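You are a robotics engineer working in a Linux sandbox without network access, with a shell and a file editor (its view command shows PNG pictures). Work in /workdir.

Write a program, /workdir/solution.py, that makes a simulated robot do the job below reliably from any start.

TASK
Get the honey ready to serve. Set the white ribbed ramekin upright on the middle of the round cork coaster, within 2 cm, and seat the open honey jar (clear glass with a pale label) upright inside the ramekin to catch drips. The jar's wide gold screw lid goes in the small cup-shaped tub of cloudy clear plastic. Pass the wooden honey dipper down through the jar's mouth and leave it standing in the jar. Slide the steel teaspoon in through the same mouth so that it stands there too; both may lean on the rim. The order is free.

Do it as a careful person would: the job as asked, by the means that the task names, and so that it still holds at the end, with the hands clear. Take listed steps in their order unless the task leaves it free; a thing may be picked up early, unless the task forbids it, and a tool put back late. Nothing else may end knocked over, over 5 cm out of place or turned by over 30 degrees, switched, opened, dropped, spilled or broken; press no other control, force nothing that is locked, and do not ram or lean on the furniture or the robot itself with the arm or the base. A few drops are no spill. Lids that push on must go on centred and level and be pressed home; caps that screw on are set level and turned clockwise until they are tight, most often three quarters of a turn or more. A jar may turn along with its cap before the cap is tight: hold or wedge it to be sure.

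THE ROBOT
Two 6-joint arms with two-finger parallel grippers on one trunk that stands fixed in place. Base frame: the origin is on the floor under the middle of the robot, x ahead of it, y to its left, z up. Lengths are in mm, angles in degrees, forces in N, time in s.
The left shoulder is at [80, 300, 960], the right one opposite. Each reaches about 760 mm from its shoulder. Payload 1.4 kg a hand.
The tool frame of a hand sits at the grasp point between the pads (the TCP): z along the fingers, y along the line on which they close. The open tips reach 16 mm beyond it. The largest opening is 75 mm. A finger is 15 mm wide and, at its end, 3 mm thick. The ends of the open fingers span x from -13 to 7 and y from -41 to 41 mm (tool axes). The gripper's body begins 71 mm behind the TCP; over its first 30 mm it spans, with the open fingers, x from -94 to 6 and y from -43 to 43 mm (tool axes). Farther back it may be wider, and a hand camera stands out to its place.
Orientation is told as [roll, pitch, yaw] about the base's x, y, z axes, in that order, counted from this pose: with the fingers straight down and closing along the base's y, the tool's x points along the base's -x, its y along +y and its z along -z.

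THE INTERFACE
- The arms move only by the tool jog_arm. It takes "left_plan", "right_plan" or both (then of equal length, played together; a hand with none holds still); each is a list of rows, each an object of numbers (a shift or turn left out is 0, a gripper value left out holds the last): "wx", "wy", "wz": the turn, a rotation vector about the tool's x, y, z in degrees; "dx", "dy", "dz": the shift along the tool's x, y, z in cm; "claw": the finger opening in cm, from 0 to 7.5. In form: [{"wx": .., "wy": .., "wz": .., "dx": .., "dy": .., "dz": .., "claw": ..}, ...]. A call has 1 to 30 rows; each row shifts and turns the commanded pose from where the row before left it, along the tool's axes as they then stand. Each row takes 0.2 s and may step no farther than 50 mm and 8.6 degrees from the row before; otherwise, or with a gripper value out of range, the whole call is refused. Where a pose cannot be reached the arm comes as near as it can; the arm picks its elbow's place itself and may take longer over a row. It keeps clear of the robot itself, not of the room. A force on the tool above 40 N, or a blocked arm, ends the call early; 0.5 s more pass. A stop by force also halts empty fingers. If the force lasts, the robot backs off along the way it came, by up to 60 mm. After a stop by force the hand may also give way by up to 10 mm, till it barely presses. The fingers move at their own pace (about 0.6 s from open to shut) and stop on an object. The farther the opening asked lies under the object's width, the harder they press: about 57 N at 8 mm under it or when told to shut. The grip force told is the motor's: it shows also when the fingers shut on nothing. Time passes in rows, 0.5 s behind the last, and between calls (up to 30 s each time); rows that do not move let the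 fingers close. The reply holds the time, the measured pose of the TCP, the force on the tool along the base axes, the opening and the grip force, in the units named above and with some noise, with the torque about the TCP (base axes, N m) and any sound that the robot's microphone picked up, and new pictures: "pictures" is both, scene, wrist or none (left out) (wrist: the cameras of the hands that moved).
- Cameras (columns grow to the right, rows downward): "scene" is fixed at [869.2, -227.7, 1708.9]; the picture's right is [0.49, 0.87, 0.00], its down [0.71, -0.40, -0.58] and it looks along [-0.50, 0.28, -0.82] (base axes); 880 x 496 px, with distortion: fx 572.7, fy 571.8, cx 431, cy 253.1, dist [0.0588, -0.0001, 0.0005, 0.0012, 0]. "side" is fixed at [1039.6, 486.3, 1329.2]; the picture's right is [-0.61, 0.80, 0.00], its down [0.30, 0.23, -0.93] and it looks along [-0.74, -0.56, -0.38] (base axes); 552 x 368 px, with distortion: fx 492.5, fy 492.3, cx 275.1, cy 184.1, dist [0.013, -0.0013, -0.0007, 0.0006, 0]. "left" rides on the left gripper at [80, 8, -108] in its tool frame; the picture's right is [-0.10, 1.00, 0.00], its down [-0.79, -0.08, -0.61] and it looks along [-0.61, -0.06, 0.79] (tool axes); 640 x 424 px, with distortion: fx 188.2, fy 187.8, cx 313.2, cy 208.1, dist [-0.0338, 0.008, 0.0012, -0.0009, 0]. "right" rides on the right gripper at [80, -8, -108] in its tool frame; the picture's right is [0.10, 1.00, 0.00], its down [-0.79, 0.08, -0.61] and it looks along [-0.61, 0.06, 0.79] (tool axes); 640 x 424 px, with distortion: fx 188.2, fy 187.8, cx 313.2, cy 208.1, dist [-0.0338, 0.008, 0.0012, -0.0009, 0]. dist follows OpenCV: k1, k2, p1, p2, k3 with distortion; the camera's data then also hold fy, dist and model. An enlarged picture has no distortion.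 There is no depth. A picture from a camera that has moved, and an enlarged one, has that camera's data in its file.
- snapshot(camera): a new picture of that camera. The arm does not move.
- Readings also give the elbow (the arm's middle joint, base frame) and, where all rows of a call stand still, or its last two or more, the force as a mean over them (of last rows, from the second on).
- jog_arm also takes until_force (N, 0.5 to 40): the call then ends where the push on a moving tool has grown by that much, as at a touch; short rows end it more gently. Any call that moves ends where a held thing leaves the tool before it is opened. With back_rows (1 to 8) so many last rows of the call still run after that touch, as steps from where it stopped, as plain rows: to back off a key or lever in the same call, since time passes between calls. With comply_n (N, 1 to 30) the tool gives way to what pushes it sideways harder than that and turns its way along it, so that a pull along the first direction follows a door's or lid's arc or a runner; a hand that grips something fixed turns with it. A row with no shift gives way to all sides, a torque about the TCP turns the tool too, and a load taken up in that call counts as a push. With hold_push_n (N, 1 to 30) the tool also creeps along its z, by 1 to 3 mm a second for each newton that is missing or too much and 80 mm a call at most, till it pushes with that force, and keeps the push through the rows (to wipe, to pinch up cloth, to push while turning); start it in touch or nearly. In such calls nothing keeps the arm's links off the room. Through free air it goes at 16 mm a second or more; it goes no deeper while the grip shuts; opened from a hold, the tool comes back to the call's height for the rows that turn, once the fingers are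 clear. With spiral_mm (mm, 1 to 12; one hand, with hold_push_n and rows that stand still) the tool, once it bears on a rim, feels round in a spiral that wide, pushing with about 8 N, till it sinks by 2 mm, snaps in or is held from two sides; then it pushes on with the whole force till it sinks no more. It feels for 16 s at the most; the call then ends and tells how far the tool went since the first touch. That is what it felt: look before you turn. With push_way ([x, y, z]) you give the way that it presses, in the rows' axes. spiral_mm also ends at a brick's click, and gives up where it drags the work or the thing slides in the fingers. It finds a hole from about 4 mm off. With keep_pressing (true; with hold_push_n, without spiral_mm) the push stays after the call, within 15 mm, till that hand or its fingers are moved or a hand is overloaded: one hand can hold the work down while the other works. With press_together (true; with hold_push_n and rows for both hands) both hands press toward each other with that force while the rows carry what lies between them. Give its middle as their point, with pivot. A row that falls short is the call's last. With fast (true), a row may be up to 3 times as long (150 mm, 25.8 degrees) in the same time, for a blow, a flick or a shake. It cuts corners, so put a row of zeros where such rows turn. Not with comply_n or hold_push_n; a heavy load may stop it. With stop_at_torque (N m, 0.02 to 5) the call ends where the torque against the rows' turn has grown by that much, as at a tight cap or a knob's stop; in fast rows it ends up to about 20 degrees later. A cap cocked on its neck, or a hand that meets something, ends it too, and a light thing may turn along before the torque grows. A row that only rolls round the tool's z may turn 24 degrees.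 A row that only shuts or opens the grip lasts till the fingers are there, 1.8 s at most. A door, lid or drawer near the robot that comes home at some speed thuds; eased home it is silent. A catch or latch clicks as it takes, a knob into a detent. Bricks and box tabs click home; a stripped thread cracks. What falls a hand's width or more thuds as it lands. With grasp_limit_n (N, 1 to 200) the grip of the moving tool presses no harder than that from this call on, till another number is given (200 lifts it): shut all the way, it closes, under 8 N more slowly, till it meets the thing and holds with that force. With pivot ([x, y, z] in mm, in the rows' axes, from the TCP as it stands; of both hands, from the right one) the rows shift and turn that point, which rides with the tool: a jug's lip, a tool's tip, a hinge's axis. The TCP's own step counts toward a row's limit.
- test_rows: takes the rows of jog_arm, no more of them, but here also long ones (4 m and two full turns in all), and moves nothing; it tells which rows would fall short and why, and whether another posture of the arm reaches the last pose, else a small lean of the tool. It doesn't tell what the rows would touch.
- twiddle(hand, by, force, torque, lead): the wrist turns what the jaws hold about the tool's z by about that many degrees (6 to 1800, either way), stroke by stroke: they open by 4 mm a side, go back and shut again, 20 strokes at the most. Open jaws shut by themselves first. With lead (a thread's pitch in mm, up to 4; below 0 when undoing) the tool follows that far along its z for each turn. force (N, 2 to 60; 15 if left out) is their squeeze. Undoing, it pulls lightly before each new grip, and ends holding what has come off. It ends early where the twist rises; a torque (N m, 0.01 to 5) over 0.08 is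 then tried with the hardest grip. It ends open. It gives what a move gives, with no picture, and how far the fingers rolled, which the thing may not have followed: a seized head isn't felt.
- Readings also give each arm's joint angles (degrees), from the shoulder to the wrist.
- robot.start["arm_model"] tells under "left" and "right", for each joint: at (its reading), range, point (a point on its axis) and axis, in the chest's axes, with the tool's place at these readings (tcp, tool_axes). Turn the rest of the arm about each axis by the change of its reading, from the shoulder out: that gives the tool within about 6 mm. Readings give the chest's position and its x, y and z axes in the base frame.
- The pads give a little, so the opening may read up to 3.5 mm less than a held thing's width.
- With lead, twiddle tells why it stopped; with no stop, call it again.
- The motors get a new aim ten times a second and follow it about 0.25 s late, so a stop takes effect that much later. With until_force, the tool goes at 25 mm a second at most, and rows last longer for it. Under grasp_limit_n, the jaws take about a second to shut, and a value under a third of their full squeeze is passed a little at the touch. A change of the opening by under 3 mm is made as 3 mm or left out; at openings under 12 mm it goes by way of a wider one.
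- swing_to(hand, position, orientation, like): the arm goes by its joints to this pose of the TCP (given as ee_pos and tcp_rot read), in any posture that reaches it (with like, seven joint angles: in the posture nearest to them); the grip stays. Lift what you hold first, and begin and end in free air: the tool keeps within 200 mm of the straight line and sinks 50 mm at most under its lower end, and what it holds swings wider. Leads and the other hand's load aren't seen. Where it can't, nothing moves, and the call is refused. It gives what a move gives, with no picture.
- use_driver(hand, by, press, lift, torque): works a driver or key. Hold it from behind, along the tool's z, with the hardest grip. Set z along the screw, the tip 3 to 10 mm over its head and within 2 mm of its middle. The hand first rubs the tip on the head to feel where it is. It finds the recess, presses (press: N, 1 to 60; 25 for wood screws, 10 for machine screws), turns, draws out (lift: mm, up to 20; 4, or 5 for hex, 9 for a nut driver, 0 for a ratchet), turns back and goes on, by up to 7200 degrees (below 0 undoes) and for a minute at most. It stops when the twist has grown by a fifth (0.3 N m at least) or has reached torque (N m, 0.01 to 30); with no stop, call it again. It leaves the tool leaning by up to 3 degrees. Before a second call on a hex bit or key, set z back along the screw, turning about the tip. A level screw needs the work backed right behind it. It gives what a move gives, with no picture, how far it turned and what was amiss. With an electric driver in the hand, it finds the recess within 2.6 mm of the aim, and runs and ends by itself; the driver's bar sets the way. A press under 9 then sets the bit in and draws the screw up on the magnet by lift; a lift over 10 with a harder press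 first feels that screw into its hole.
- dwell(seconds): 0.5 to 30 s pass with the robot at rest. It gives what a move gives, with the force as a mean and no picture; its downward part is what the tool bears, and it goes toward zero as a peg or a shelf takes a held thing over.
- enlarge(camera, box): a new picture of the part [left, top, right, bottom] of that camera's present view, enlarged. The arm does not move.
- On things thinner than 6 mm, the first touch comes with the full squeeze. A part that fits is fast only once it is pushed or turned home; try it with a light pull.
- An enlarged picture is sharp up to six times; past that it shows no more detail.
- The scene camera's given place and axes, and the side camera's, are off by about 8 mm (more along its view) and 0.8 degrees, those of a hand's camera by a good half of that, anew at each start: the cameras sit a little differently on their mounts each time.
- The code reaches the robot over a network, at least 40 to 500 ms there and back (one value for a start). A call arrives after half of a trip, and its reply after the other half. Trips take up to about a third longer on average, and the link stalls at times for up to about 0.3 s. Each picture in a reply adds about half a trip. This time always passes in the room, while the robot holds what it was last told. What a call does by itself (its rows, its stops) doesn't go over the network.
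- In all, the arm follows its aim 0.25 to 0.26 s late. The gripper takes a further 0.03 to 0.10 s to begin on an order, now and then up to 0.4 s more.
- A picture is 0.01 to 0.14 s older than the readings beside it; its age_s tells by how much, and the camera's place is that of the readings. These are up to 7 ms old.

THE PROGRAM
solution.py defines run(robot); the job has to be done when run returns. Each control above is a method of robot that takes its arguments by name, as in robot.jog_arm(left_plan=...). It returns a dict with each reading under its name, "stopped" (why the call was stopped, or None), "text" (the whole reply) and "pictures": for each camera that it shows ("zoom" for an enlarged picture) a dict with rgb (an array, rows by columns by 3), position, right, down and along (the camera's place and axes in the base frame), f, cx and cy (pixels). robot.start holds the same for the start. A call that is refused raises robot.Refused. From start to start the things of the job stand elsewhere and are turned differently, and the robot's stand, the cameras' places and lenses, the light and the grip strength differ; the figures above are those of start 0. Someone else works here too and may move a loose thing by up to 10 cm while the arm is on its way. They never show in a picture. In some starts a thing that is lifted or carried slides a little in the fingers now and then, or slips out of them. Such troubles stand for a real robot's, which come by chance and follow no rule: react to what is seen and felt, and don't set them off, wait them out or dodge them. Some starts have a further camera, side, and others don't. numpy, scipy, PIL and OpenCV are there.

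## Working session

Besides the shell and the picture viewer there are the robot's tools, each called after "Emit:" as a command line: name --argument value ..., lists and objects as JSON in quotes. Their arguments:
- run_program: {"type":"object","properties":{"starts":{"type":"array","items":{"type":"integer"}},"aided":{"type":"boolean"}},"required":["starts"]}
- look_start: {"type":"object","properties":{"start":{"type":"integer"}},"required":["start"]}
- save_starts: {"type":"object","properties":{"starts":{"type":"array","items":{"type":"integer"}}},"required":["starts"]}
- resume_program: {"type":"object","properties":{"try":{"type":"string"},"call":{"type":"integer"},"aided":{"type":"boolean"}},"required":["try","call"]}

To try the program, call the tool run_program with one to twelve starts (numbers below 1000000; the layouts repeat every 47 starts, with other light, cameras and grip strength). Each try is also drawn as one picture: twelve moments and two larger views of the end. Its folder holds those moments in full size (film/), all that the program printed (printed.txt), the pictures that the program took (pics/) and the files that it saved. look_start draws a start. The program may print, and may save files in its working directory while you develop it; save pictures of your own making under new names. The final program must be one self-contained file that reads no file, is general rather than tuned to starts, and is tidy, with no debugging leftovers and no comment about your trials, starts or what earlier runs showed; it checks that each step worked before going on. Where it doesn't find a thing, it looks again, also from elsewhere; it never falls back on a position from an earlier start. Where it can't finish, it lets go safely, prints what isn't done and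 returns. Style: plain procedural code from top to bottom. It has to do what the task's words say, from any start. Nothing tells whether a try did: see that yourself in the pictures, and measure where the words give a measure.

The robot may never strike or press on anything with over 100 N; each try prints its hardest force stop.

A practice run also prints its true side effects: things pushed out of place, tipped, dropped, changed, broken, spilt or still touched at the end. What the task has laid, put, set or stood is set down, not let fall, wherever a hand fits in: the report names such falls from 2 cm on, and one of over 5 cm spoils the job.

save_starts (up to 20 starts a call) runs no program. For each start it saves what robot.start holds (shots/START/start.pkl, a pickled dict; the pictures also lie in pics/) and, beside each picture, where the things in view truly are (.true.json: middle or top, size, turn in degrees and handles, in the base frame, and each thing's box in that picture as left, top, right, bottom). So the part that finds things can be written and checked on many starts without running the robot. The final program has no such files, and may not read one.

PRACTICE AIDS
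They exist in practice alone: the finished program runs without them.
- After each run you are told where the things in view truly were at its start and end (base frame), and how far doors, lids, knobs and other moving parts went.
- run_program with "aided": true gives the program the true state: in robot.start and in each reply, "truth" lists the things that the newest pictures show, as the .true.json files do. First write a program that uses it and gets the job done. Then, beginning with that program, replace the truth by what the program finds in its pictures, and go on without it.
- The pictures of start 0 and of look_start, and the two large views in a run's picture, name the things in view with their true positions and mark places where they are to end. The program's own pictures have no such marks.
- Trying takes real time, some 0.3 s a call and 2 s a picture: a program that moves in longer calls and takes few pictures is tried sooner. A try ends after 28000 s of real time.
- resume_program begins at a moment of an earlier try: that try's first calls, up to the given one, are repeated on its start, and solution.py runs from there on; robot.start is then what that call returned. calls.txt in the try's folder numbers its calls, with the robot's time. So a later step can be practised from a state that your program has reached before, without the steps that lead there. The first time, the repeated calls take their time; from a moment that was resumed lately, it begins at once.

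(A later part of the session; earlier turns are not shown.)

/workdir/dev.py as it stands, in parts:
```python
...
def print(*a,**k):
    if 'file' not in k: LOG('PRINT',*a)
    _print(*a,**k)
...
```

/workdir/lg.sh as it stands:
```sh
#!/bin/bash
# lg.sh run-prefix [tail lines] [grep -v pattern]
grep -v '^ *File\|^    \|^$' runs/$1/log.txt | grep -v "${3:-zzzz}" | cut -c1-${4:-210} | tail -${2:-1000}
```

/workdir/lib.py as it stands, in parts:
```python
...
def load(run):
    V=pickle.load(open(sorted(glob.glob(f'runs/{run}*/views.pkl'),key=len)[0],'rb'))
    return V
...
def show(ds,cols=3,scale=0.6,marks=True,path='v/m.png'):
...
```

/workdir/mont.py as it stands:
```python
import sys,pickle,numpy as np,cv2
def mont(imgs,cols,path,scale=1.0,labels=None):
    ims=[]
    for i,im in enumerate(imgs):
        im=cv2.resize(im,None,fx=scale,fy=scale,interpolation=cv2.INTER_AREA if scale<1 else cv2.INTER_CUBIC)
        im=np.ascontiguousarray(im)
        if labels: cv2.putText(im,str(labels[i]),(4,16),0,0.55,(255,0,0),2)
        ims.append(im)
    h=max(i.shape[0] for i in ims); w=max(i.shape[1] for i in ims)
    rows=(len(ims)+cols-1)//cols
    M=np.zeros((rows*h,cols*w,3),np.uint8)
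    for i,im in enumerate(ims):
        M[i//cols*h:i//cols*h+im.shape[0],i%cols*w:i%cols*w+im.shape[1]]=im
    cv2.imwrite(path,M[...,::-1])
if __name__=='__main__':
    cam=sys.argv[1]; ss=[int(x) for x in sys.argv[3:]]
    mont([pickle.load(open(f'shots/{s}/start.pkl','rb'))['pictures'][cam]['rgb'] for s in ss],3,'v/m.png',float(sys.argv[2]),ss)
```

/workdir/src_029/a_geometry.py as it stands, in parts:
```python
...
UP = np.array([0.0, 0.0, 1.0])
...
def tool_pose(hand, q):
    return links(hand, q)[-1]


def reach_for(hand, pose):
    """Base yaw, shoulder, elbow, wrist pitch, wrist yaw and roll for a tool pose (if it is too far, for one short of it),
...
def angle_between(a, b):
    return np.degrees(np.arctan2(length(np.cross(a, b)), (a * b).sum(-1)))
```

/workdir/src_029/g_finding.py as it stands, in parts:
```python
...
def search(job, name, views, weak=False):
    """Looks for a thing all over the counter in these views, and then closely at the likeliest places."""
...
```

```bash
cd /workdir && ./lg.sh 029_start1 400 'steps\|seat\|fingers\|look_at' 190 | tail -110
```

```text
[431  469]  settle 1 miss [-0.   0.4  3.5] trim [ 0.2 -0.4 -0.3]
[432  470]  settle 1 miss [-0.7  0.7  0.5] trim [ 0.2 -0.4 -0.3]
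[436  475]  settle 3 miss [1.3 1.  2.8] trim [-0.8 -1.2 -1.2]
[436  475]  way_in tip [0. 0. 8.] axis [  0.   0. 100.] way [  0.   0. 100.]
[438  481]  settle 1 miss [ 2.7  2.6 -1.3] trim [-0.8 -1.2 -1.2]
[441  484]  settle 3 miss [ 0.8  0.7 -2.2] trim [ 0.1 -1.3 -1.9]
[444  484]  line_up 4.55 score 0.61 pre [4.1 2.3 2.1] relerr [ 0.5 -0.1  0.8] tilt 0.54 0
[449  490]  settle 5 miss [-1.4 -0.5  0.4] trim [-0.8 -1.3 -1.4]
[452  490]  line_up 1.05 score 0.62 pre [0.4 0.6 0.6] relerr [-0.4 -0.5 -0.1] tilt 1.35 1
[453  492]  settle 1 miss [ 0.5  0.1 -2.8] trim [-0.8 -1.3 -1.4]
[462  501]  touch 9 at 1.56 miss [-2.6 -0.2 -1.6] F [14.7  3.5  1.4]
[467  507]  settle 3 miss [-0.6 -0.4 -9.8] trim [-0.1  0.4 -0.5]
[475  512] home lid True 0.8 relerr [-1.  -1.4 -2.2] true rel [  0.   0. -17.] 16
[481  512] home jar True 0.57 relerr [-0.4  1.  -0. ] true rel [ 3.  0. 33.] 0
[481  512] falsehome:
[485  512] home dipper False 0.0 relerr  true rel [-209. -103.  -50.] 0
[485  512] falsehome:
[489  512] home spoon False 0.09 relerr  true rel [-95. 416. -55.] 0
[489  512] PLAN dipper right cost 2.34 tilt 10.39 held [-10.7  -1.5 -43.1] stop None
[492  527]  settle 1 miss [ 1.4 -1.1  1.3] trim [0. 0. 0.]
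[494  529]  settle 1 miss [-0.3 -1.1  0.5] trim [0. 0. 0.]
[503  537]  touch 9 at -3.03 miss [0.5 0.1 3. ] F [6.  2.8 8.6]
[505  540]  settle 1 miss [2.1 1.2 3.2] trim [-0.1  0.2 -0. ]
[506  540]  in_hand 0.45 change [ 0.9 -3.9  0.2  0.4  1.3 -0.8] err [-8.3 -1.3 -5.1] tilt 87.74 1 w 7.3
[506  540]  way_in tip [ -8.  -11.6   4. ] axis [-14.2 -18.7 -97.2] way [  9.7  14.4 100. ]
[509  550]  settle 1 miss [-0.1  0.9 -0.7] trim [-0.1  0.2 -0. ]
[510  550]  in_hand 0.53 change [0. 0. 0. 0. 0. 0.] err [-6.   3.7  0.8] tilt 166.5 80 w 7.3
[513  553]  settle 3 miss [-0.1  0.3  0.4] trim [-0.5  0.  -0. ]
[516  553]  line_up 2.96 score 0.79 pre [0.6 1.2 2.6] relerr [ 1.8  1.1 -0.3] tilt 164.46 80
[517  555]  settle 1 miss [ 0.6  0.4 -0.2] trim [-0.5  0.  -0. ]
[533  574]  touch 16 at 3.16 miss [ 0.8 -0.7 -3.2] F [1.3 0.  1.3]
[534  574]  in_hand 0.33 change [0. 0. 0. 0. 0. 0.] err [-6.4  1.8 -1.7] tilt 166.69 82 w 7.3
[537  578]  settle 1 miss [ 0.5  0.2 -0.4] trim [-0.5  0.   0. ]
[545  584] home lid True 0.79 relerr [-1.  -1.  -2.8] true rel [  0.   0. -17.] 16
[549  584] home dipper True 0.3 relerr [2.6 1.2 0.2] true rel [ 2.  9. 23.] 79
[550  584] falsehome:
[554  584] home spoon False 0.18 relerr  true rel [-95. 416. -55.] 0
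[554  584] PLAN spoon left cost 54.98 tilt 40.66 held [ -5.6  -1.3 -52.7] stop [ 550. -150.]
[557  600]  settle 1 miss [ 1.5 -0.5  0.8] trim [0. 0. 0.]
[561  604]  settle 2 miss [ 2.4 -0.7  3.6] trim [-0.3 -0.3 -0.1]
[565  607]  settle 3 miss [-1.3  0.   3.1] trim [-0.   0.1  0.2]
[572  614]  touch 7 at 2.11 miss [ 0.7 -0.2 -2.1] F [ 5.1 -2.9  5.2]
[575  618]  touch 2 at 0.03 miss [-0.4 -0.4 -0. ] F [-6.8  2.3  3. ]
[577  620]  settle 1 miss [ 0.7  2.2 -3.6] trim [ 0.   0.1 -0.1]
[582  632]  settle 3 miss [-0.6  1.5 -3.2] trim [-0.4 -0.2 -0.1]
[589  638]  touch 7 at 7.39 miss [-2.7  3.3 -7.4] F [ 1.6 -0.9  0.5]
[592  642]  settle 1 miss [-0.3  1.9 -2.9] trim [-0.4 -0.2 -0.2]
[600  648] home lid True 0.79 relerr [-0.4 -1.  -2.2] true rel [  0.   0. -17.] 16
[604  648] home dipper True 0.36 relerr [3. 1. 0.] true rel [ 2.  9. 23.] 79
[605  648] PLAN spoon right cost 14.18 tilt 18.8 held [ -9.1  -2.2 -16.4] stop [ 550. -270.]
[609  664]  settle 1 miss [0.3 0.2 1.8] trim [0. 0. 0.]
[611  666]  settle 1 miss [-0.  -0.6  1.2] trim [0. 0. 0.]
[619  674]  touch 8 at -0.38 miss [ 0.3 -0.   0.4] F [-7.6 -2.4  2. ]
[622  677]  touch 2 at 0.4 miss [ 0.  -0.4 -0.4] F [4.1 1.2 9.8]
[624  681]  settle 1 miss [1.3 1.  1.5] trim [-0.   0.1 -0.2]
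[627  685]  settle 2 miss [-0.4  1.6 -0.5] trim [-0.3 -0.2 -0.1]
[634  692]  touch 7 at 0.7 miss [-1.8 -0.2 -0.7] F [ 1.4 -1.3  4.6]
[637  696]  settle 1 miss [-0.4 -0.3 -3.1] trim [-0.2 -0.3  0. ]
[646  703] home lid True 0.77 relerr [-0.6 -0.9 -2. ] true rel [  0.   0. -17.] 16
[650  703] home dipper True 0.37 relerr [2.9 0.9 0.5] true rel [ 2.  9. 23.] 79
[651  703] PLAN spoon right cost 14.13 tilt 8.0 held [ -8.4  -1.7 -45. ] stop None
[654  716]  settle 1 miss [-3.3 -0.9  0.1] trim [0. 0. 0.]
[656  718]  settle 1 miss [ 0.9 -0.3  3.5] trim [0. 0. 0.]
[664  725]  touch 8 at -0.82 miss [-0.1  0.6  0.8] F [5.4 2.3 4.2]
[667  728]  touch 2 at 0.27 miss [ 1.8  1.1 -0.3] F [-1.1  0.3  5.7]
[669  731]  settle 1 miss [ 1.8 -0.3 -0. ] trim [-0.1  0.1 -0.1]
[670  731]  in_hand 0.65 change [ 3.3 -2.7 -0.7 -0.4  2.4 10.7] err [-9.   0.4 -3.2] tilt 92.44 16 w 7.5
[670  731]  way_in tip [-23.9  -4.5   4. ] axis [ -8.1  -1.7 -99.7] way [ 20.7   3.8 100. ]
[672  740]  settle 1 miss [ 1.8 -1.6  3. ] trim [-0.1  0.1 -0.1]
[673  740]  in_hand 0.72 change [ 1.4  0.5 -3.  -0.6 -1.1  1.9] err [-5.5  2.4  5.6] tilt 173.88 84 w 7.5
[676  743]  settle 3 miss [ 0.4 -0.5 -0.7] trim [-0.6 -0.7 -0.7]
[679  743]  line_up 5.89 score 0.64 pre [ 1.2 -1.9  7.5] relerr [ 1.2 -0.   1.8] tilt 174.73 85
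[683  748]  settle 4 miss [ 1.6  1.  -3.1] trim [-0.7 -0.   0.2]
[686  748]  line_up 1.68 score 0.6 pre [ 2.  -0.2  0.8] relerr [ 1.4  0.2 -0.6] tilt 174.98 85
[695  757]  settle 9 miss [-0.6 -1.  -0.5] trim [ 1.1 -0.2 -0.5]
[711  775]  touch 16 at -2.3 miss [-1.   0.1  2.3] F [0.8 0.2 3.1]
[712  775]  in_hand 0.6 change [0. 0. 0. 0. 0. 0.] err [-8.6  3.8 -1.5] tilt 175.68 86 w 7.5
[716  780]  settle 2 miss [0.3 0.6 5.3] trim [-0.   0.9 -2. ]
[724  786] home lid True 0.8 relerr [-0.9 -1.3 -2.3] true rel [  0.   0. -17.] 16
[728  786] home dipper True 0.28 relerr [ 2.8 -0.5  1.7] true rel [ 0.  5. 19.] 101
[732  786] home spoon False 0.17 relerr  true rel [ 4. -1. 18.] 65
[737  786] search spoon  scene False ['spo0.11'] 
[741  786] home spoon False 0.18 relerr  true rel [ 4. -1. 18.] 65
[747  800] search spoon  left False ['spo0.17'] 
[754  804] search spoon  left False ['spo0.00'] 
[761  811] search spoon  left False ['spo0.03'] 
[763  816] look_round left je [-0.5 -0.2  0.8  2.5  1.7  4. ] fs [-4.9  1.3  1.3] n 17 coa[-7.1  2.8] dip[-4.2  4.8] lid[-8.2  4.3] ram[-7.6  2.4] jar[-7.   5.4] tub[-7.3  5.6]
[770  820] search spoon  right False ['spo0.12'] 
[777  825] search spoon  right False ['spo0.17'] 
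[784  831] search spoon  right False ['spo0.22'] 
[786  838] look_round right je [ 0.1 -0.3  1.2  1.2  0.6 -2.6] fs [-2.4  3.9  0.2] n 22 coa[-7.1  2.8] dip[-4.2  4.8] lid[-8.2  4.3] ram[-7.6  2.4] jar[-7.   5.4] tub[-7.3  5.6]
[793  843] search spoon  left False ['spo0.11'] 
[800  848] search spoon  left False ['spo0.10'] 
[807  854] search spoon  left False ['spo0.33'] 
[809  861] look_round left je [-0.5 -0.2  0.8  2.5  1.7  4. ] fs [-4.9  1.3  1.3] n 17 coa[-7.1  2.8] dip[-4.2  4.8] lid[-8.2  4.3] ram[-7.6  2.4] jar[-7.   5.4] tub[-7.3  5.6]
[816  866] search spoon  right False ['spo0.00'] 
[823  870] search spoon  right False ['spo0.10'] 
[830  877] search spoon  right False ['spo0.01'] 
[832  884] look_round right je [ 0.1 -0.3  1.2  1.2  0.6 -2.6] fs [-2.4  3.9  0.2] n 22 coa[-7.1  2.8] dip[-4.2  4.8] lid[-8.2  4.3] ram[-7.6  2.4] jar[-7.   5.4] tub[-7.3  5.6]
[838  888] search spoon  left False ['spo0.00'] 
[845  892] search spoon  left False ['spo0.25'] 
[852  899] search spoon  left False ['spo0.00'] 
[854  904] look_round left je [-0.5 -0.2  0.8  2.5  1.7  4. ] fs [-4.9  1.3  1.3] n 17 coa[-7.1  2.8] dip[-4.2  4.8] lid[-8.2  4.3] ram[-7.6  2.4] jar[-7.   5.4] tub[-7.3  5.6]
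[860  908] search spoon  right False ['spo0.13'] 
[867  912] search spoon  right False ['spo0.00'] 
[874  919] search spoon  right False ['spo0.05'] 
[876  925] look_round right je [ 0.1 -0.3  1.2  1.2  0.6 -2.6] fs [-2.4  3.9  0.2] n 22 coa[-7.1  2.8] dip[-4.2  4.8] lid[-8.2  4.3] ram[-7.6  2.4] jar[-7.   5.4] tub[-7.3  5.6]
[880  925] search spoon WEAK scene False ['spo0.12'] 
[880  925] PRINT Not done: the spoon is not at the jar.
[880  925] END real 1581.68 pics 363
```

```bash
cd /workdir && cat > t30.py <<'E'
from lib import *
ds=[]
for run,call in (('029_start35',346),('029_start21',277)):
    V=load(run)
    ds+=[d for d in V if d['call'] in (call,call+2) and d['who']=='see_in_hand']
V=load('029_start1'); ds+=[d for d in V if d['call'] in (729,730,731,732)]
show(ds,4,0.6)
E
python3 t30.py
```

```text
(no output)
```

View /workdir/v/m.png

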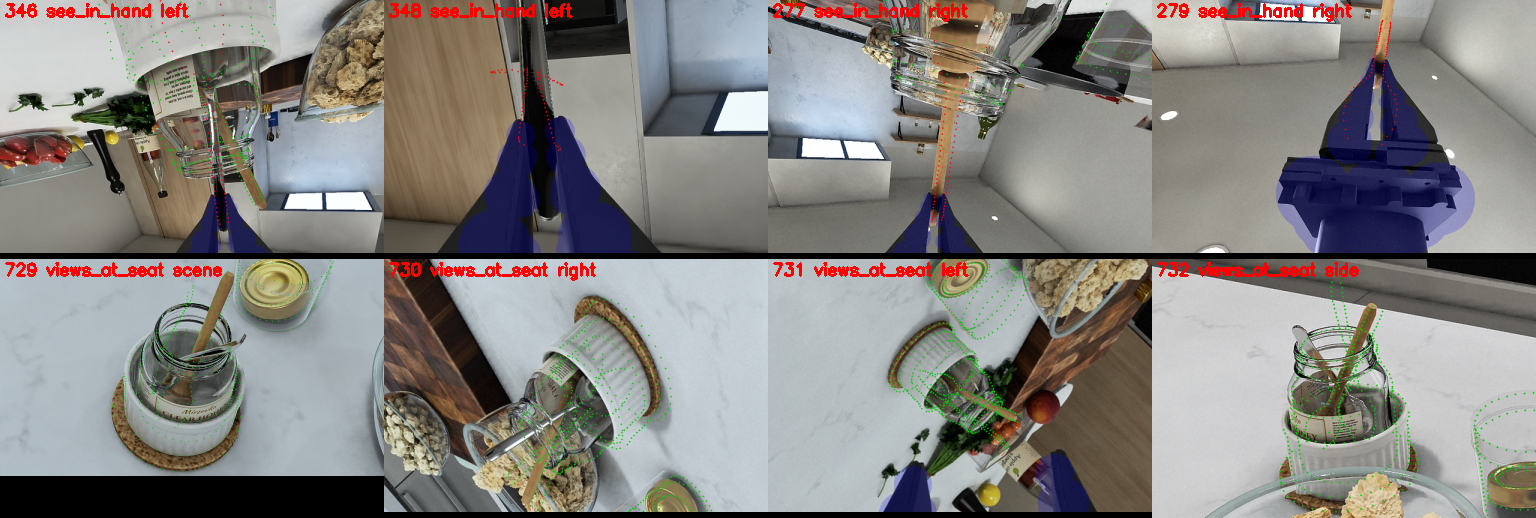

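```bash
cd /workdir && cat > t31.py <<'E'
import glob,re,numpy as np
for f in sorted(glob.glob('runs/02[4-9]*/log.txt')):
    L=open(f).read().split('\n'); name=None
    for i,l in enumerate(L):
        if 'PLAN' in l: name=l.split('PLAN')[1].split()[0]
        m=re.search(r'in_hand ([\d.]+) change \[(.*?)\] err \[(.*?)\] tilt ([\d.]+) (\S+) w (\S+)',l)
        if m:
            c=np.array(m[2].split(),float); e=np.array(m[3].split(),float)
            if abs(c[4])>12 or np.linalg.norm(c[:3])>25:
                prev=[p for p in L[max(0,i-3):i] if 'touch' in p]
                print(f[5:-8],l[:10],name,m[1],c.round(),'err',e.round(),'tilt',m[4],m[5],'w',m[6],'AFTER touch' if prev else '')
E
python3 t31.py
```

```text
026_start10 [356  476] spoon 0.64 [-30.   4. -18.  -3. -46.  -3.] err [-20.  18.  18.] tilt 128.97 86 w 7.7 AFTER touch
026_start10 [358  480] spoon 0.67 [-10.   1. -18.  -4. -44.  -0.] err [-15.  12.  37.] tilt 85.17 86 w 7.7 AFTER touch
026_start13 [481  478] spoon 0.64 [14. -1.  4. -1. 18. -2.] err [-5. -6.  5.] tilt 167.13 102 w 7.7 
026_start16 [347  400] spoon 0.61 [-53. -19. -25.  15. -70.  14.] err [-44.  25.  19.] tilt 114.19 101 w 1.2 AFTER touch
026_start19 [340  367] spoon 0.74 [34.  8. -5. -7. 37. -7.] err [  7.  14. -36.] tilt 127.23 77 w 2.2 
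026_start19 [378  406] spoon 0.65 [-25.  -1.  19.   1. -20.  -1.] err [ 12. -12.  23.] tilt 69.84 78 w 2.2 
026_start19 [416  445] spoon 0.48 [ 15.  -4. -11.   1.  15. -12.] err [  2.  15. -18.] tilt 105.2 77 w 2.2 
026_start21 [211  239] dipper 0.88 [  4.   7. -18.  18. -32.   1.] err [ 3. 23. -8.] tilt 55.41 4 w 6.2 
026_start21 [487  549] spoon 0.79 [  3.   2. -19.  37. -71.   9.] err [-7. 22. -2.] tilt 33.98 16 w 6.0 
027_start18 [282  407] dipper 0.69 [22. -4.  0.  4. 24. -0.] err [ 1. -5. -0.] tilt 165.6 90 w 7.7 
027_start18 [449  648] spoon 0.92 [  6.   1. -23. -10. -78.   0.] err [ -5. -21.  -3.] tilt 12.83 13 w 5.6 
028_start13 [301  325] spoon 0.67 [10. -1. -4. -0. 14. -0.] err [15. 10.  9.] tilt 157.62 101 w 7.8 
028_start21 [227  252] dipper 0.93 [  1.   5. -17.  17. -29.   1.] err [-0. 22. -2.] tilt 58.9 32 w 6.2 
028_start21 [339  376] spoon 0.69 [  -1.   -2.  -10.   33. -105.  -77.] err [-3.  8.  5.] tilt 36.88 66 w 2.1 
028_start21 [502  562] spoon 0.64 [  4.   4. -16. -38. -70.  88.] err [-4. 12. -4.] tilt 29.88 70 w 2.1 
028_start21 [547  617] spoon 0.72 [ 10.  14.  -8.   6.  25. 117.] err [ 10.  18. -10.] tilt 104.87 63 w 2.1 
028_start21 [590  670] spoon 0.62 [ -1.   8.  -8. -31. -73.  86.] err [ 3. 13.  1.] tilt 32.68 61 w 2.1 
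028_start21 [675  770] spoon 0.66 [ 11.  17.  -7.  -0.  14. 113.] err [ 11.  14. -11.] tilt 96.44 64 w 2.3 
028_start21 [718  822] spoon 0.74 [ 20.  26.  -5.   5.  38. 109.] err [ 19.  16. -20.] tilt 111.07 61 w 2.1 
028_start21 [761  872] spoon 0.61 [ -3.   5. -14. -26. -66.  87.] err [-1. 18.  3.] tilt 38.02 63 w 2.1 
028_start25 [431  587] spoon 0.61 [ 51.   1. -42. -71.  46. -78.] err [52. 22. 37.] tilt 106.86 88 w 1.2 AFTER touch
028_start26 [438  505] spoon 0.66 [ 50.  -5. -44. -63.  79. -72.] err [ -2. -36. -55.] tilt 171.59 82 w 1.9 
028_start26 [614 1016] spoon 0.6 [ 67. -12. -47. -58.  79. -74.] err [ 16. -33. -70.] tilt 167.81 82 w 1.9 
028_start26 [626 1066] spoon 0.87 [  0. -32.   2.  20.   2.   0.] err [ 40.  14. -58.] tilt 163.26 116 w 1.9 
028_start26 [640 1118] spoon 0.74 [ -6. -48.  -1.  32.  -6.   1.] err [  1. -10. -57.] tilt 148.56 111 w 1.9 
028_start26 [654 1152] spoon 0.73 [ -3. -35.  -3.  23.  -3.   3.] err [ -6.   4. -49.] tilt 159.16 105 w 1.9 
028_start26 [780 1297] spoon 0.62 [  7.  -4. -11.  44. -84. -78.] err [-10.  -2.  -9.] tilt 21.48 75 w 2.1 
028_start26 [872 1409] spoon 0.66 [  5.  -1. -10.  39. -78. -82.] err [-8.  1. -7.] tilt 25.25 75 w 2.1 
028_start30 [219  281] dipper 0.66 [ 41.  -4. -25.   8.  64.  -2.] err [32. 23. 16.] tilt 127.0 87 w 7.6 
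028_start30 [230  335] dipper 0.69 [-23.   2.   7.  -1. -12.   1.] err [  9.   7. -33.] tilt 165.19 33 w 7.6 
028_start5 [219  258] dipper 0.71 [30.  1. -0. -2. 35. -1.] err [11. -1.  1.] tilt 156.7 105 w 7.7 
029_start21 [277  306] dipper 0.71 [-17.  -1. -22.  19. -78.  -4.] err [-9.  3. 24.] tilt 88.92 82 w 7.4 AFTER touch
029_start35 [346  478] spoon 0.68 [ 31.  -4. -47.  24. 100.   9.] err [ 32. -10.  44.] tilt 80.89 88 w 7.6 AFTER touch
029_start35 [348  482] spoon 0.75 [-19.  12.  14.  -8. -14.  -8.] err [ 44. -20.  24.] tilt 95.91 88 w 7.6 AFTER touch
```

```bash
cd /workdir && for s in 1 2 21; do echo == $s; ./lg.sh 029_start$s 1000 'steps\|seat\|fingers\|look_at\|home\|search\|look_round' 150 | awk '/PLAN ramekin/{p=1} /PLAN jar/{p=0} p' | head -48; done
```

```text
== 1
[ 87  108] PLAN ramekin right cost 11.86 tilt 57.0 held [  0. -41.  39.] stop None
[ 90  120]  settle 1 miss [0.2 1.3 0.5] trim [0. 0. 0.]
[ 92  122]  settle 1 miss [-0.9  1.4  0.7] trim [0. 0. 0.]
[ 94  124]  settle 2 miss [-0.2  0.3 -0.1] trim [ 0.1 -0.2 -0.1]
[ 95  125]  settle 1 miss [ 0.9  0.3 -1.2] trim [ 0.1 -0.2 -0.1]
[ 98  129]  settle 2 miss [ 2.8 -1.5  4.6] trim [-0.5 -1.2 -0.8]
[ 98  129]  way_in tip [0. 0. 6.] axis [  0.   0. 100.] way [  0.   0. 100.]
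[101  135]  settle 2 miss [-0.1 -0.4 -0.5] trim [-0.7 -1.6 -1.2]
[102  137]  settle 1 miss [0.3 0.7 3.8] trim [-0.7 -1.6 -1.2]
[105  137]  line_up 9.19 score 0.69 pre [-3.1  2.5  6.2] relerr [-0.6 -1.1 -0.6] tilt 5.09 5
[106  139]  settle 1 miss [ 1.  -1.6  1.6] trim [-0.7 -1.6 -1.2]
[109  139]  line_up 3.7 score 0.7 pre [ 2.2 -1.2  2.4] relerr [-0.6 -0.5 -0.7] tilt 0.55 0
[112  143]  settle 3 miss [-0.1  0.2  0.1] trim [-0.5 -1.5 -1.2]
[115  143]  line_up 1.88 score 0.73 pre [ 0.2 -0.   1.9] relerr [0.5 0.3 0.2] tilt 0.52 0
[122  151]  settle 7 miss [0.1 0.6 1.5] trim [-2.8 -1.3 -3.6]
[123  152]  touch 1 at 46.75 miss [ -8.8  -1.1 -46.8] F [ 6.8  0.5 -0.7]
[124  152]  way_in tip [0. 0. 6.] axis [  0.   0. 100.] way [  0.   0. 100.]
[128  156]  settle 3 miss [0.1 0.5 2.5] trim [-1.2 -0.9 -3.9]
[134  161]  settle 6 miss [ 0.6  0.  -1.5] trim [-3.  -0.3 -2.8]
[137  161]  line_up 2.35 score 0.73 pre [ 0.3  1.  -3.5] relerr [-0.6  1.2 -0. ] tilt 0.5 0
[139  164]  settle 2 miss [ 1.1  0.4 -3.6] trim [-2.5 -0.3 -4. ]
[142  168]  touch 3 at 27.24 miss [ -5.8  -0.2 -27.2] F [ 2.3  0.5 -1.6]
[143  169]  way_in tip [0. 0. 6.] axis [  0.   0. 100.] way [  0.   0. 100.]
[147  173]  settle 3 miss [ 1.7  1.  -2.3] trim [-0.7  0.  -4. ]
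[154  179]  settle 7 miss [ 0.5  0.7 -3.3] trim [-2.8  0.6 -3. ]
[157  179]  line_up 3.67 score 0.71 pre [0.2 3.3 0.3] relerr [ 0.  -0.4 -0.8] tilt 0.92 1
[163  186]  settle 6 miss [ 0.8 -0.2 -0.1] trim [-1.1  0.9 -4. ]
[166  186]  line_up 2.2 score 0.68 pre [ 1.8  1.2 -0.9] relerr [ 0.9  0.  -0.7] tilt 1.05 1
[167  188] PRINT Trying again: the right arm stopped: it cannot follow.
[172  198]  settle 4 miss [-1.3 -0.7 -2.1] trim [1.4 0.3 1. ]
[178  203]  touch 6 at 4.37 miss [-2.9 -0.4 -4.4] F [ 2.  -0.5  1.5]
[181  207]  settle 1 miss [-4.8 -0.  -8.8] trim [1.4 0.1 1.3]
[194  212] PLAN ramekin right cost 12.68 tilt 57.0 held [  0. -41.  39.] stop None
[197  224]  settle 1 miss [0.1 0.7 1.9] trim [0. 0. 0.]
[199  226]  settle 1 miss [-1.  -0.2  2. ] trim [0. 0. 0.]
[200  227]  settle 1 miss [1.3 0.  2.3] trim [0. 0. 0.]
[201  229]  settle 1 miss [-0.  -0.4 -0.2] trim [0. 0. 0.]
[205  235]  settle 3 miss [0.9 0.2 1.1] trim [-0.9 -1.1 -0.9]
[205  235]  way_in tip [0. 0. 6.] axis [  0.   0. 100.] way [  0.   0. 100.]
[207  243]  settle 1 miss [-1.6  2.2  1. ] trim [-0.9 -1.1 -0.9]
[210  246]  settle 3 miss [-0.1  0.3  2.4] trim [-0.8 -1.1 -1. ]
[213  246]  line_up 10.98 score 0.73 pre [-2.7  3.8  7.6] relerr [ 0.9 -0.5 -4.1] tilt 4.75 5
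[214  249]  settle 1 miss [ 0.9 -1.5 -1. ] trim [-0.8 -1.1 -1. ]
[217  249]  line_up 4.03 score 0.74 pre [ 3.2 -2.3 -1. ] relerr [0.4 0.8 0. ] tilt 0.76 1
[226  259]  settle 9 miss [-0.4 -0.1 -1.9] trim [-1.9 -0.2 -3.5]
[229  259]  line_up 8.42 score 0.73 pre [2.2 2.  3.9] relerr [ 2.3 -3.5 -2. ] tilt 2.43 2
[231  262]  settle 2 miss [ 1.  -0.6  0.6] trim [-1.6 -0.1 -3.5]
[234  262]  line_up 6.97 score 0.73 pre [ 4.8 -0.5  7.4] relerr [-0.4 -0.1  0.5] tilt 1.0 1
== 2
[ 87  124] PLAN ramekin right cost 21.93 tilt 54.0 held [  0. -41.  39.] stop None
[ 90  139]  settle 1 miss [ 1.   0.5 -1. ] trim [0. 0. 0.]
[ 93  142]  settle 2 miss [-0.4  0.8  0.9] trim [-0.2 -0.2 -0.1]
[ 94  143]  settle 1 miss [-0.9 -0.7 -3.4] trim [-0.2 -0.2 -0.1]
[ 96  146]  settle 2 miss [-1.1  0.1 -2.3] trim [ 0.1 -0.4 -0.2]
[101  152]  settle 4 miss [-0.7  0.9 -0.1] trim [-0.9 -1.6 -1.4]
[101  152]  way_in tip [0. 0. 6.] axis [  0.   0. 100.] way [  0.   0. 100.]
[104  159]  settle 2 miss [ 0.6 -0.4  3.1] trim [-0.5 -1.4 -1.4]
[106  161]  settle 2 miss [-0.9  0.7 -0.9] trim [-0.6 -1.5 -1.5]
[109  161]  line_up 6.3 score 0.7 pre [-3.1 -2.7  5.9] relerr [-1.3  0.1  0.5] tilt 2.44 4
[115  170]  settle 6 miss [ 1.   0.3 -0.2] trim [-1.3 -1.3 -2.3]
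[118  170]  line_up 0.32 score 0.7 pre [-0.1  0.6  0.2] relerr [-0.5  0.8 -0.1] tilt 1.64 2
[122  176]  settle 4 miss [ 0.3 -0.2 -1.2] trim [-1.8 -1.3 -4. ]
[126  182]  touch 4 at 26.55 miss [ -6.5  -1.  -26.5] F [-2.6 -0.3 -3.7]
[127  183]  way_in tip [0. 0. 6.] axis [  0.   0. 100.] way [  0.   0. 100.]
[133  189]  settle 5 miss [2.9 0.5 3. ] trim [-0.3 -1.7 -4. ]
[138  195]  settle 5 miss [ 0.2  0.8 -2.7] trim [-2.2 -1.7 -3.5]
[141  195]  line_up 4.43 score 0.71 pre [-2.7  1.1  1.7] relerr [-0.3  1.1  1. ] tilt 5.67 6
[141  195] PRINT Trying again: the right arm cannot reach there.
[147  207]  settle 5 miss [ 0.9  0.3 -2.5] trim [ 0.1 -0.2 -2.3]
[153  213]  touch 6 at 11.1 miss [ -7.5  -0.1 -11.1] F [ 0.6 -0.1  4.4]
[156  218]  settle 1 miss [-8.1 -0.8 -5.3] trim [ 0.2 -0.3 -2.4]
[169  223] PLAN ramekin right cost 23.45 tilt 54.0 held [  0. -41.  39.] stop None
[172  238]  settle 1 miss [ 0.9  0.6 -0.2] trim [0. 0. 0.]
[175  241]  settle 2 miss [-0.2 -0.   1.4] trim [-0.2 -0.2 -0.1]
[176  243]  settle 1 miss [ 1.  -1.4 -1.6] trim [-0.2 -0.2 -0.1]
[179  247]  settle 3 miss [-0.4 -0.7 -1.3] trim [ 0.1 -0.  -0.1]
[183  253]  settle 3 miss [0.9 0.6 2.3] trim [-0.4 -1.2 -1.3]
[183  253]  way_in tip [0. 0. 6.] axis [  0.   0. 100.] way [  0.   0. 100.]
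[184  253] STOPPED stopped in row 5 (right hand): the held thing left the tool; the commanded pose is now the measured one
[184  255] PRINT Trying again: the right arm stopped: stopped in row 5 (right hand): the held thing left the tool; the commanded pose is now the measu
[198  261] PLAN ramekin right cost 22.98 tilt 54.0 held [  0. -41.  39.] stop None
[201  277]  settle 1 miss [ 0.2  0.4 -0.7] trim [0. 0. 0.]
[204  280]  settle 2 miss [ 0.2  0.5 -0.1] trim [-0.3 -0.1 -0. ]
[205  281]  settle 1 miss [ 1.8  1.  -0.6] trim [-0.3 -0.1 -0. ]
[207  284]  settle 2 miss [0.7 0.1 0.3] trim [ 0.1 -0.4 -0.4]
[211  291]  settle 3 miss [2.3 0.4 4.7] trim [-0.8 -1.4 -1.2]
[211  291]  way_in tip [0. 0. 6.] axis [  0.   0. 100.] way [  0.   0. 100.]
[213  296]  settle 1 miss [ 0.7  0.1 -1.6] trim [-0.8 -1.4 -1.2]
[214  298]  settle 1 miss [1.2 0.5 1.9] trim [-0.8 -1.4 -1.2]
[217  298]  line_up 8.12 score 0.73 pre [-3.2 -1.2  7.1] relerr [-0.5  0.3  0. ] tilt 5.06 6
[221  304]  settle 4 miss [ 1.3  0.3 -1.1] trim [-1.1 -1.4 -4. ]
[224  304]  line_up 2.89 score 0.72 pre [-0.7 -1.4 -3. ] relerr [-0.   1.   1.4] tilt 2.19 2
[226  308]  settle 2 miss [ 0.1 -0.8  0.8] trim [-1.1 -1.4 -3.7]
[230  313]  touch 4 at 20.52 miss [ -7.5  -1.9 -20.5] F [ 2.7  1.1 -1.5]
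[231  314]  way_in tip [0. 0. 6.] axis [  0.   0. 100.] way [  0.   0. 100.]
[235  319]  settle 3 miss [2.5 1.6 1.3] trim [-0.8 -1.2 -4. ]
[239  323]  settle 4 miss [-0.1 -0.5 -2.7] trim [-2.  -1.1 -3.2]
== 21
[ 88  103] PLAN ramekin right cost 10.25 tilt 57.0 held [  0. -41.  39.] stop None
[ 91  114]  settle 1 miss [-0.1  0.6 -1.5] trim [0. 0. 0.]
[ 93  116]  settle 1 miss [-0.5  2.1  0.6] trim [0. 0. 0.]
[ 94  117]  settle 1 miss [0.3 2.  0.3] trim [0. 0. 0.]
[ 96  119]  settle 2 miss [ 0.2  1.2 -0.1] trim [ 0.2 -0.3 -0.2]
[100  124]  settle 3 miss [2.2 0.9 3.2] trim [-0.9 -1.3 -0.9]
[100  124]  way_in tip [0. 0. 6.] axis [  0.   0. 100.] way [  0.   0. 100.]
[102  129]  settle 1 miss [ 2.9  0.9 -3.4] trim [-0.9 -1.3 -0.9]
[104  131]  settle 2 miss [ 1.8  0.2 -3.2] trim [-0.2 -1.3 -1.3]
[107  131]  line_up 8.54 score 0.7 pre [-6.8  2.   3.2] relerr [0.2 0.5 1.1] tilt 5.12 4
[110  135]  settle 3 miss [0.5 0.5 2.5] trim [-1.1 -1.6 -1.3]
[113  135]  line_up 2.37 score 0.71 pre [ 0.6 -1.4  1.5] relerr [-0.3 -0.2 -0. ] tilt 1.25 1
[116  139]  settle 3 miss [-0.2  0.9 -0.8] trim [-0.2 -1.4 -1.6]
[120  143]  touch 4 at 0.22 miss [-0.8  0.  -0.2] F [9.  2.5 0.1]
[124  147]  settle 2 miss [-1.9  0.2 -3. ] trim [-0.4 -0.3 -0.6]
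```

```bash
cd /workdir && cat > t32.py <<'E'
from lib import *
import sys
Q=pickle.load(open(f'runs/{sys.argv[1]}/q.pkl','rb'))
for c,hand,held,aim,lead,tr,read,n in Q:
    if int(sys.argv[2])<=c<=int(sys.argv[3]):
        P=tool_pose(hand,aim); print(c,'aim',aim.round(1),'trim',tr.round(1),'read-aim',(read-aim).round(1),'room',reach_for(hand,P)[1].round(1),'tilt',angle_between(P[:3,Z],-UP).round(),P[:3,3].round())
E
python3 t32.py 029_start1 99 128
```

```text
99 aim [ 9.9 58.3 34.4 28.3 -8.3  7.5] trim [ 0.1 -0.5 -1.2 -0.8  0.  -0.1] read-aim [-0.1 -0.2  0.9  0.5  0.  -0.4] room 2.7 tilt 59.0 [ 729. -202.  986.]
100 aim [ 9.9 58.3 34.4 28.3 -8.3  7.5] trim [ 0.1 -0.5 -1.2 -0.8  0.  -0.1] read-aim [-0.  -0.3  1.6 -0.1 -0.1 -0.3] room 2.7 tilt 59.0 [ 729. -202.  986.]
101 aim [ 9.9 58.3 34.4 28.3 -8.3  7.5] trim [ 0.1 -0.7 -1.6 -1.2  0.1  0.1] read-aim [ 0.   0.3 -0.7  0.5  0.  -0.3] room 2.7 tilt 59.0 [ 729. -202.  986.]
102 aim [ 9.9 57.8 36.8 26.4 -8.3  7.5] trim [ 0.1 -0.7 -1.6 -1.2  0.1  0.1] read-aim [ 0.   0.8 -1.2  0.9 -0.1 -0.3] room 3.8 tilt 59.0 [ 729. -202.  980.]
106 aim [ 8.9 59.3 32.  30.9 -4.8 11. ] trim [ 0.1 -0.7 -1.6 -1.2  0.1  0.1] read-aim [ 0.2  0.6 -1.2  0.9 -0.1 -0.3] room 1.8 tilt 58.0 [ 727. -201.  984.]
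110 aim [ 8.7 60.2 31.  31.2 -4.4 10.9] trim [ 0.1 -0.7 -1.6 -1.2  0.1  0.1] read-aim [ 0.3  0.3  0.5 -0.2 -0.4 -0.3] room 1.5 tilt 58.0 [ 729. -203.  981.]
111 aim [ 8.7 60.2 31.  31.2 -4.4 10.9] trim [-0.1 -1.  -1.8 -1.2  0.2  0.2] read-aim [ 0.1  0.  -2.   1.1 -0.2 -0.3] room 1.5 tilt 58.0 [ 729. -203.  981.]
112 aim [ 8.7 60.2 31.  31.2 -4.4 10.9] trim [-0.1 -0.5 -1.5 -1.2  0.2  0.3] read-aim [ 0.1  0.7 -1.4  0.9 -0.3 -0.3] room 1.5 tilt 58.0 [ 729. -203.  981.]
116 aim [ 8.7 62.7 25.3 35.1 -4.6 10.5] trim [-0.1 -0.5 -1.5 -1.2  0.2  0.3] read-aim [ 0.1 -0.6  3.  -0.5 -0.2 -0. ] room -0.1 tilt 57.0 [ 729. -203.  983.]
117 aim [ 8.7 62.7 25.3 35.1 -4.6 10.5] trim [-0.2 -1.  -1.5 -2.1  0.2  0.4] read-aim [ 0.1  0.8  2.9 -0.5 -0.1  0. ] room -0.1 tilt 57.0 [ 729. -203.  983.]
118 aim [ 8.7 62.7 25.3 35.1 -4.6 10.5] trim [-0.2 -2.2 -1.5 -2.9  0.2  0.4] read-aim [-0.  -0.6  2.7 -0.9 -0.1 -0. ] room -0.1 tilt 57.0 [ 729. -203.  983.]
119 aim [ 8.7 62.7 25.3 35.1 -4.6 10.5] trim [-0.2 -2.7 -1.5 -3.4  0.2  0.5] read-aim [-0.  -0.7  2.7 -1.  -0.1 -0.1] room -0.1 tilt 57.0 [ 729. -203.  983.]
120 aim [ 8.7 62.7 25.3 35.1 -4.6 10.5] trim [-0.2 -3.1 -1.5 -3.8  0.3  0.6] read-aim [-0.  -2.   2.7 -1.7 -0.  -0.1] room -0.1 tilt 57.0 [ 729. -203.  983.]
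121 aim [ 8.7 62.7 25.3 35.1 -4.6 10.5] trim [-0.2 -2.6 -1.4 -3.9  0.2  0.6] read-aim [-0.  -1.6  3.7 -2.8 -0.1 -0.1] room -0.1 tilt 57.0 [ 729. -203.  983.]
122 aim [ 8.7 62.7 25.3 35.1 -4.6 10.5] trim [-0.1 -2.8 -1.3 -3.6  0.3  0.7] read-aim [-0.  -1.8  4.  -2.6 -0.1 -0.1] room -0.1 tilt 57.0 [ 729. -203.  983.]
123 aim [ 8.7 61.6 28.6 32.9 -4.6 10.5] trim [-0.1 -2.8 -1.3 -3.6  0.3  0.7] read-aim [-0.  -1.7 -0.5 -1.8 -0.  -0. ] room 0.7 tilt 57.0 [ 729. -203.  978.]
124 aim [ 8.7 62.7 25.3 35.1 -4.6 10.5] trim [-0.1 -2.8 -1.3 -3.6  0.3  0.7] read-aim [ 0.1 -2.4  2.4 -2.4 -0.1 -0. ] room -0.1 tilt 57.0 [ 729. -203.  983.]
125 aim [ 8.7 62.2 25.  35.8 -4.6 10.5] trim [-0.1 -2.8 -1.3 -3.6  0.3  0.7] read-aim [-0.  -2.3  1.  -1.   0.  -0.1] room -0.2 tilt 57.0 [ 727. -203.  989.]
126 aim [ 8.7 62.2 25.  35.8 -4.6 10.5] trim [-0.1 -2.8 -1.3 -3.6  0.3  0.7] read-aim [-0.  -2.3  1.  -1.  -0.1 -0. ] room -0.2 tilt 57.0 [ 727. -203.  989.]
127 aim [ 8.7 62.2 25.  35.8 -4.6 10.5] trim [-0.1 -1.6 -1.  -3.9  0.3  0.7] read-aim [-0.1 -1.5  2.1 -2.1  0.1 -0.1] room -0.2 tilt 57.0 [ 727. -203.  989.]
128 aim [ 8.7 62.2 25.  35.8 -4.6 10.5] trim [-0.1 -1.2 -0.9 -3.9  0.3  0.7] read-aim [-0.  -1.1  3.  -2.6  0.  -0.1] room -0.2 tilt 57.0 [ 727. -203.  989.]
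```

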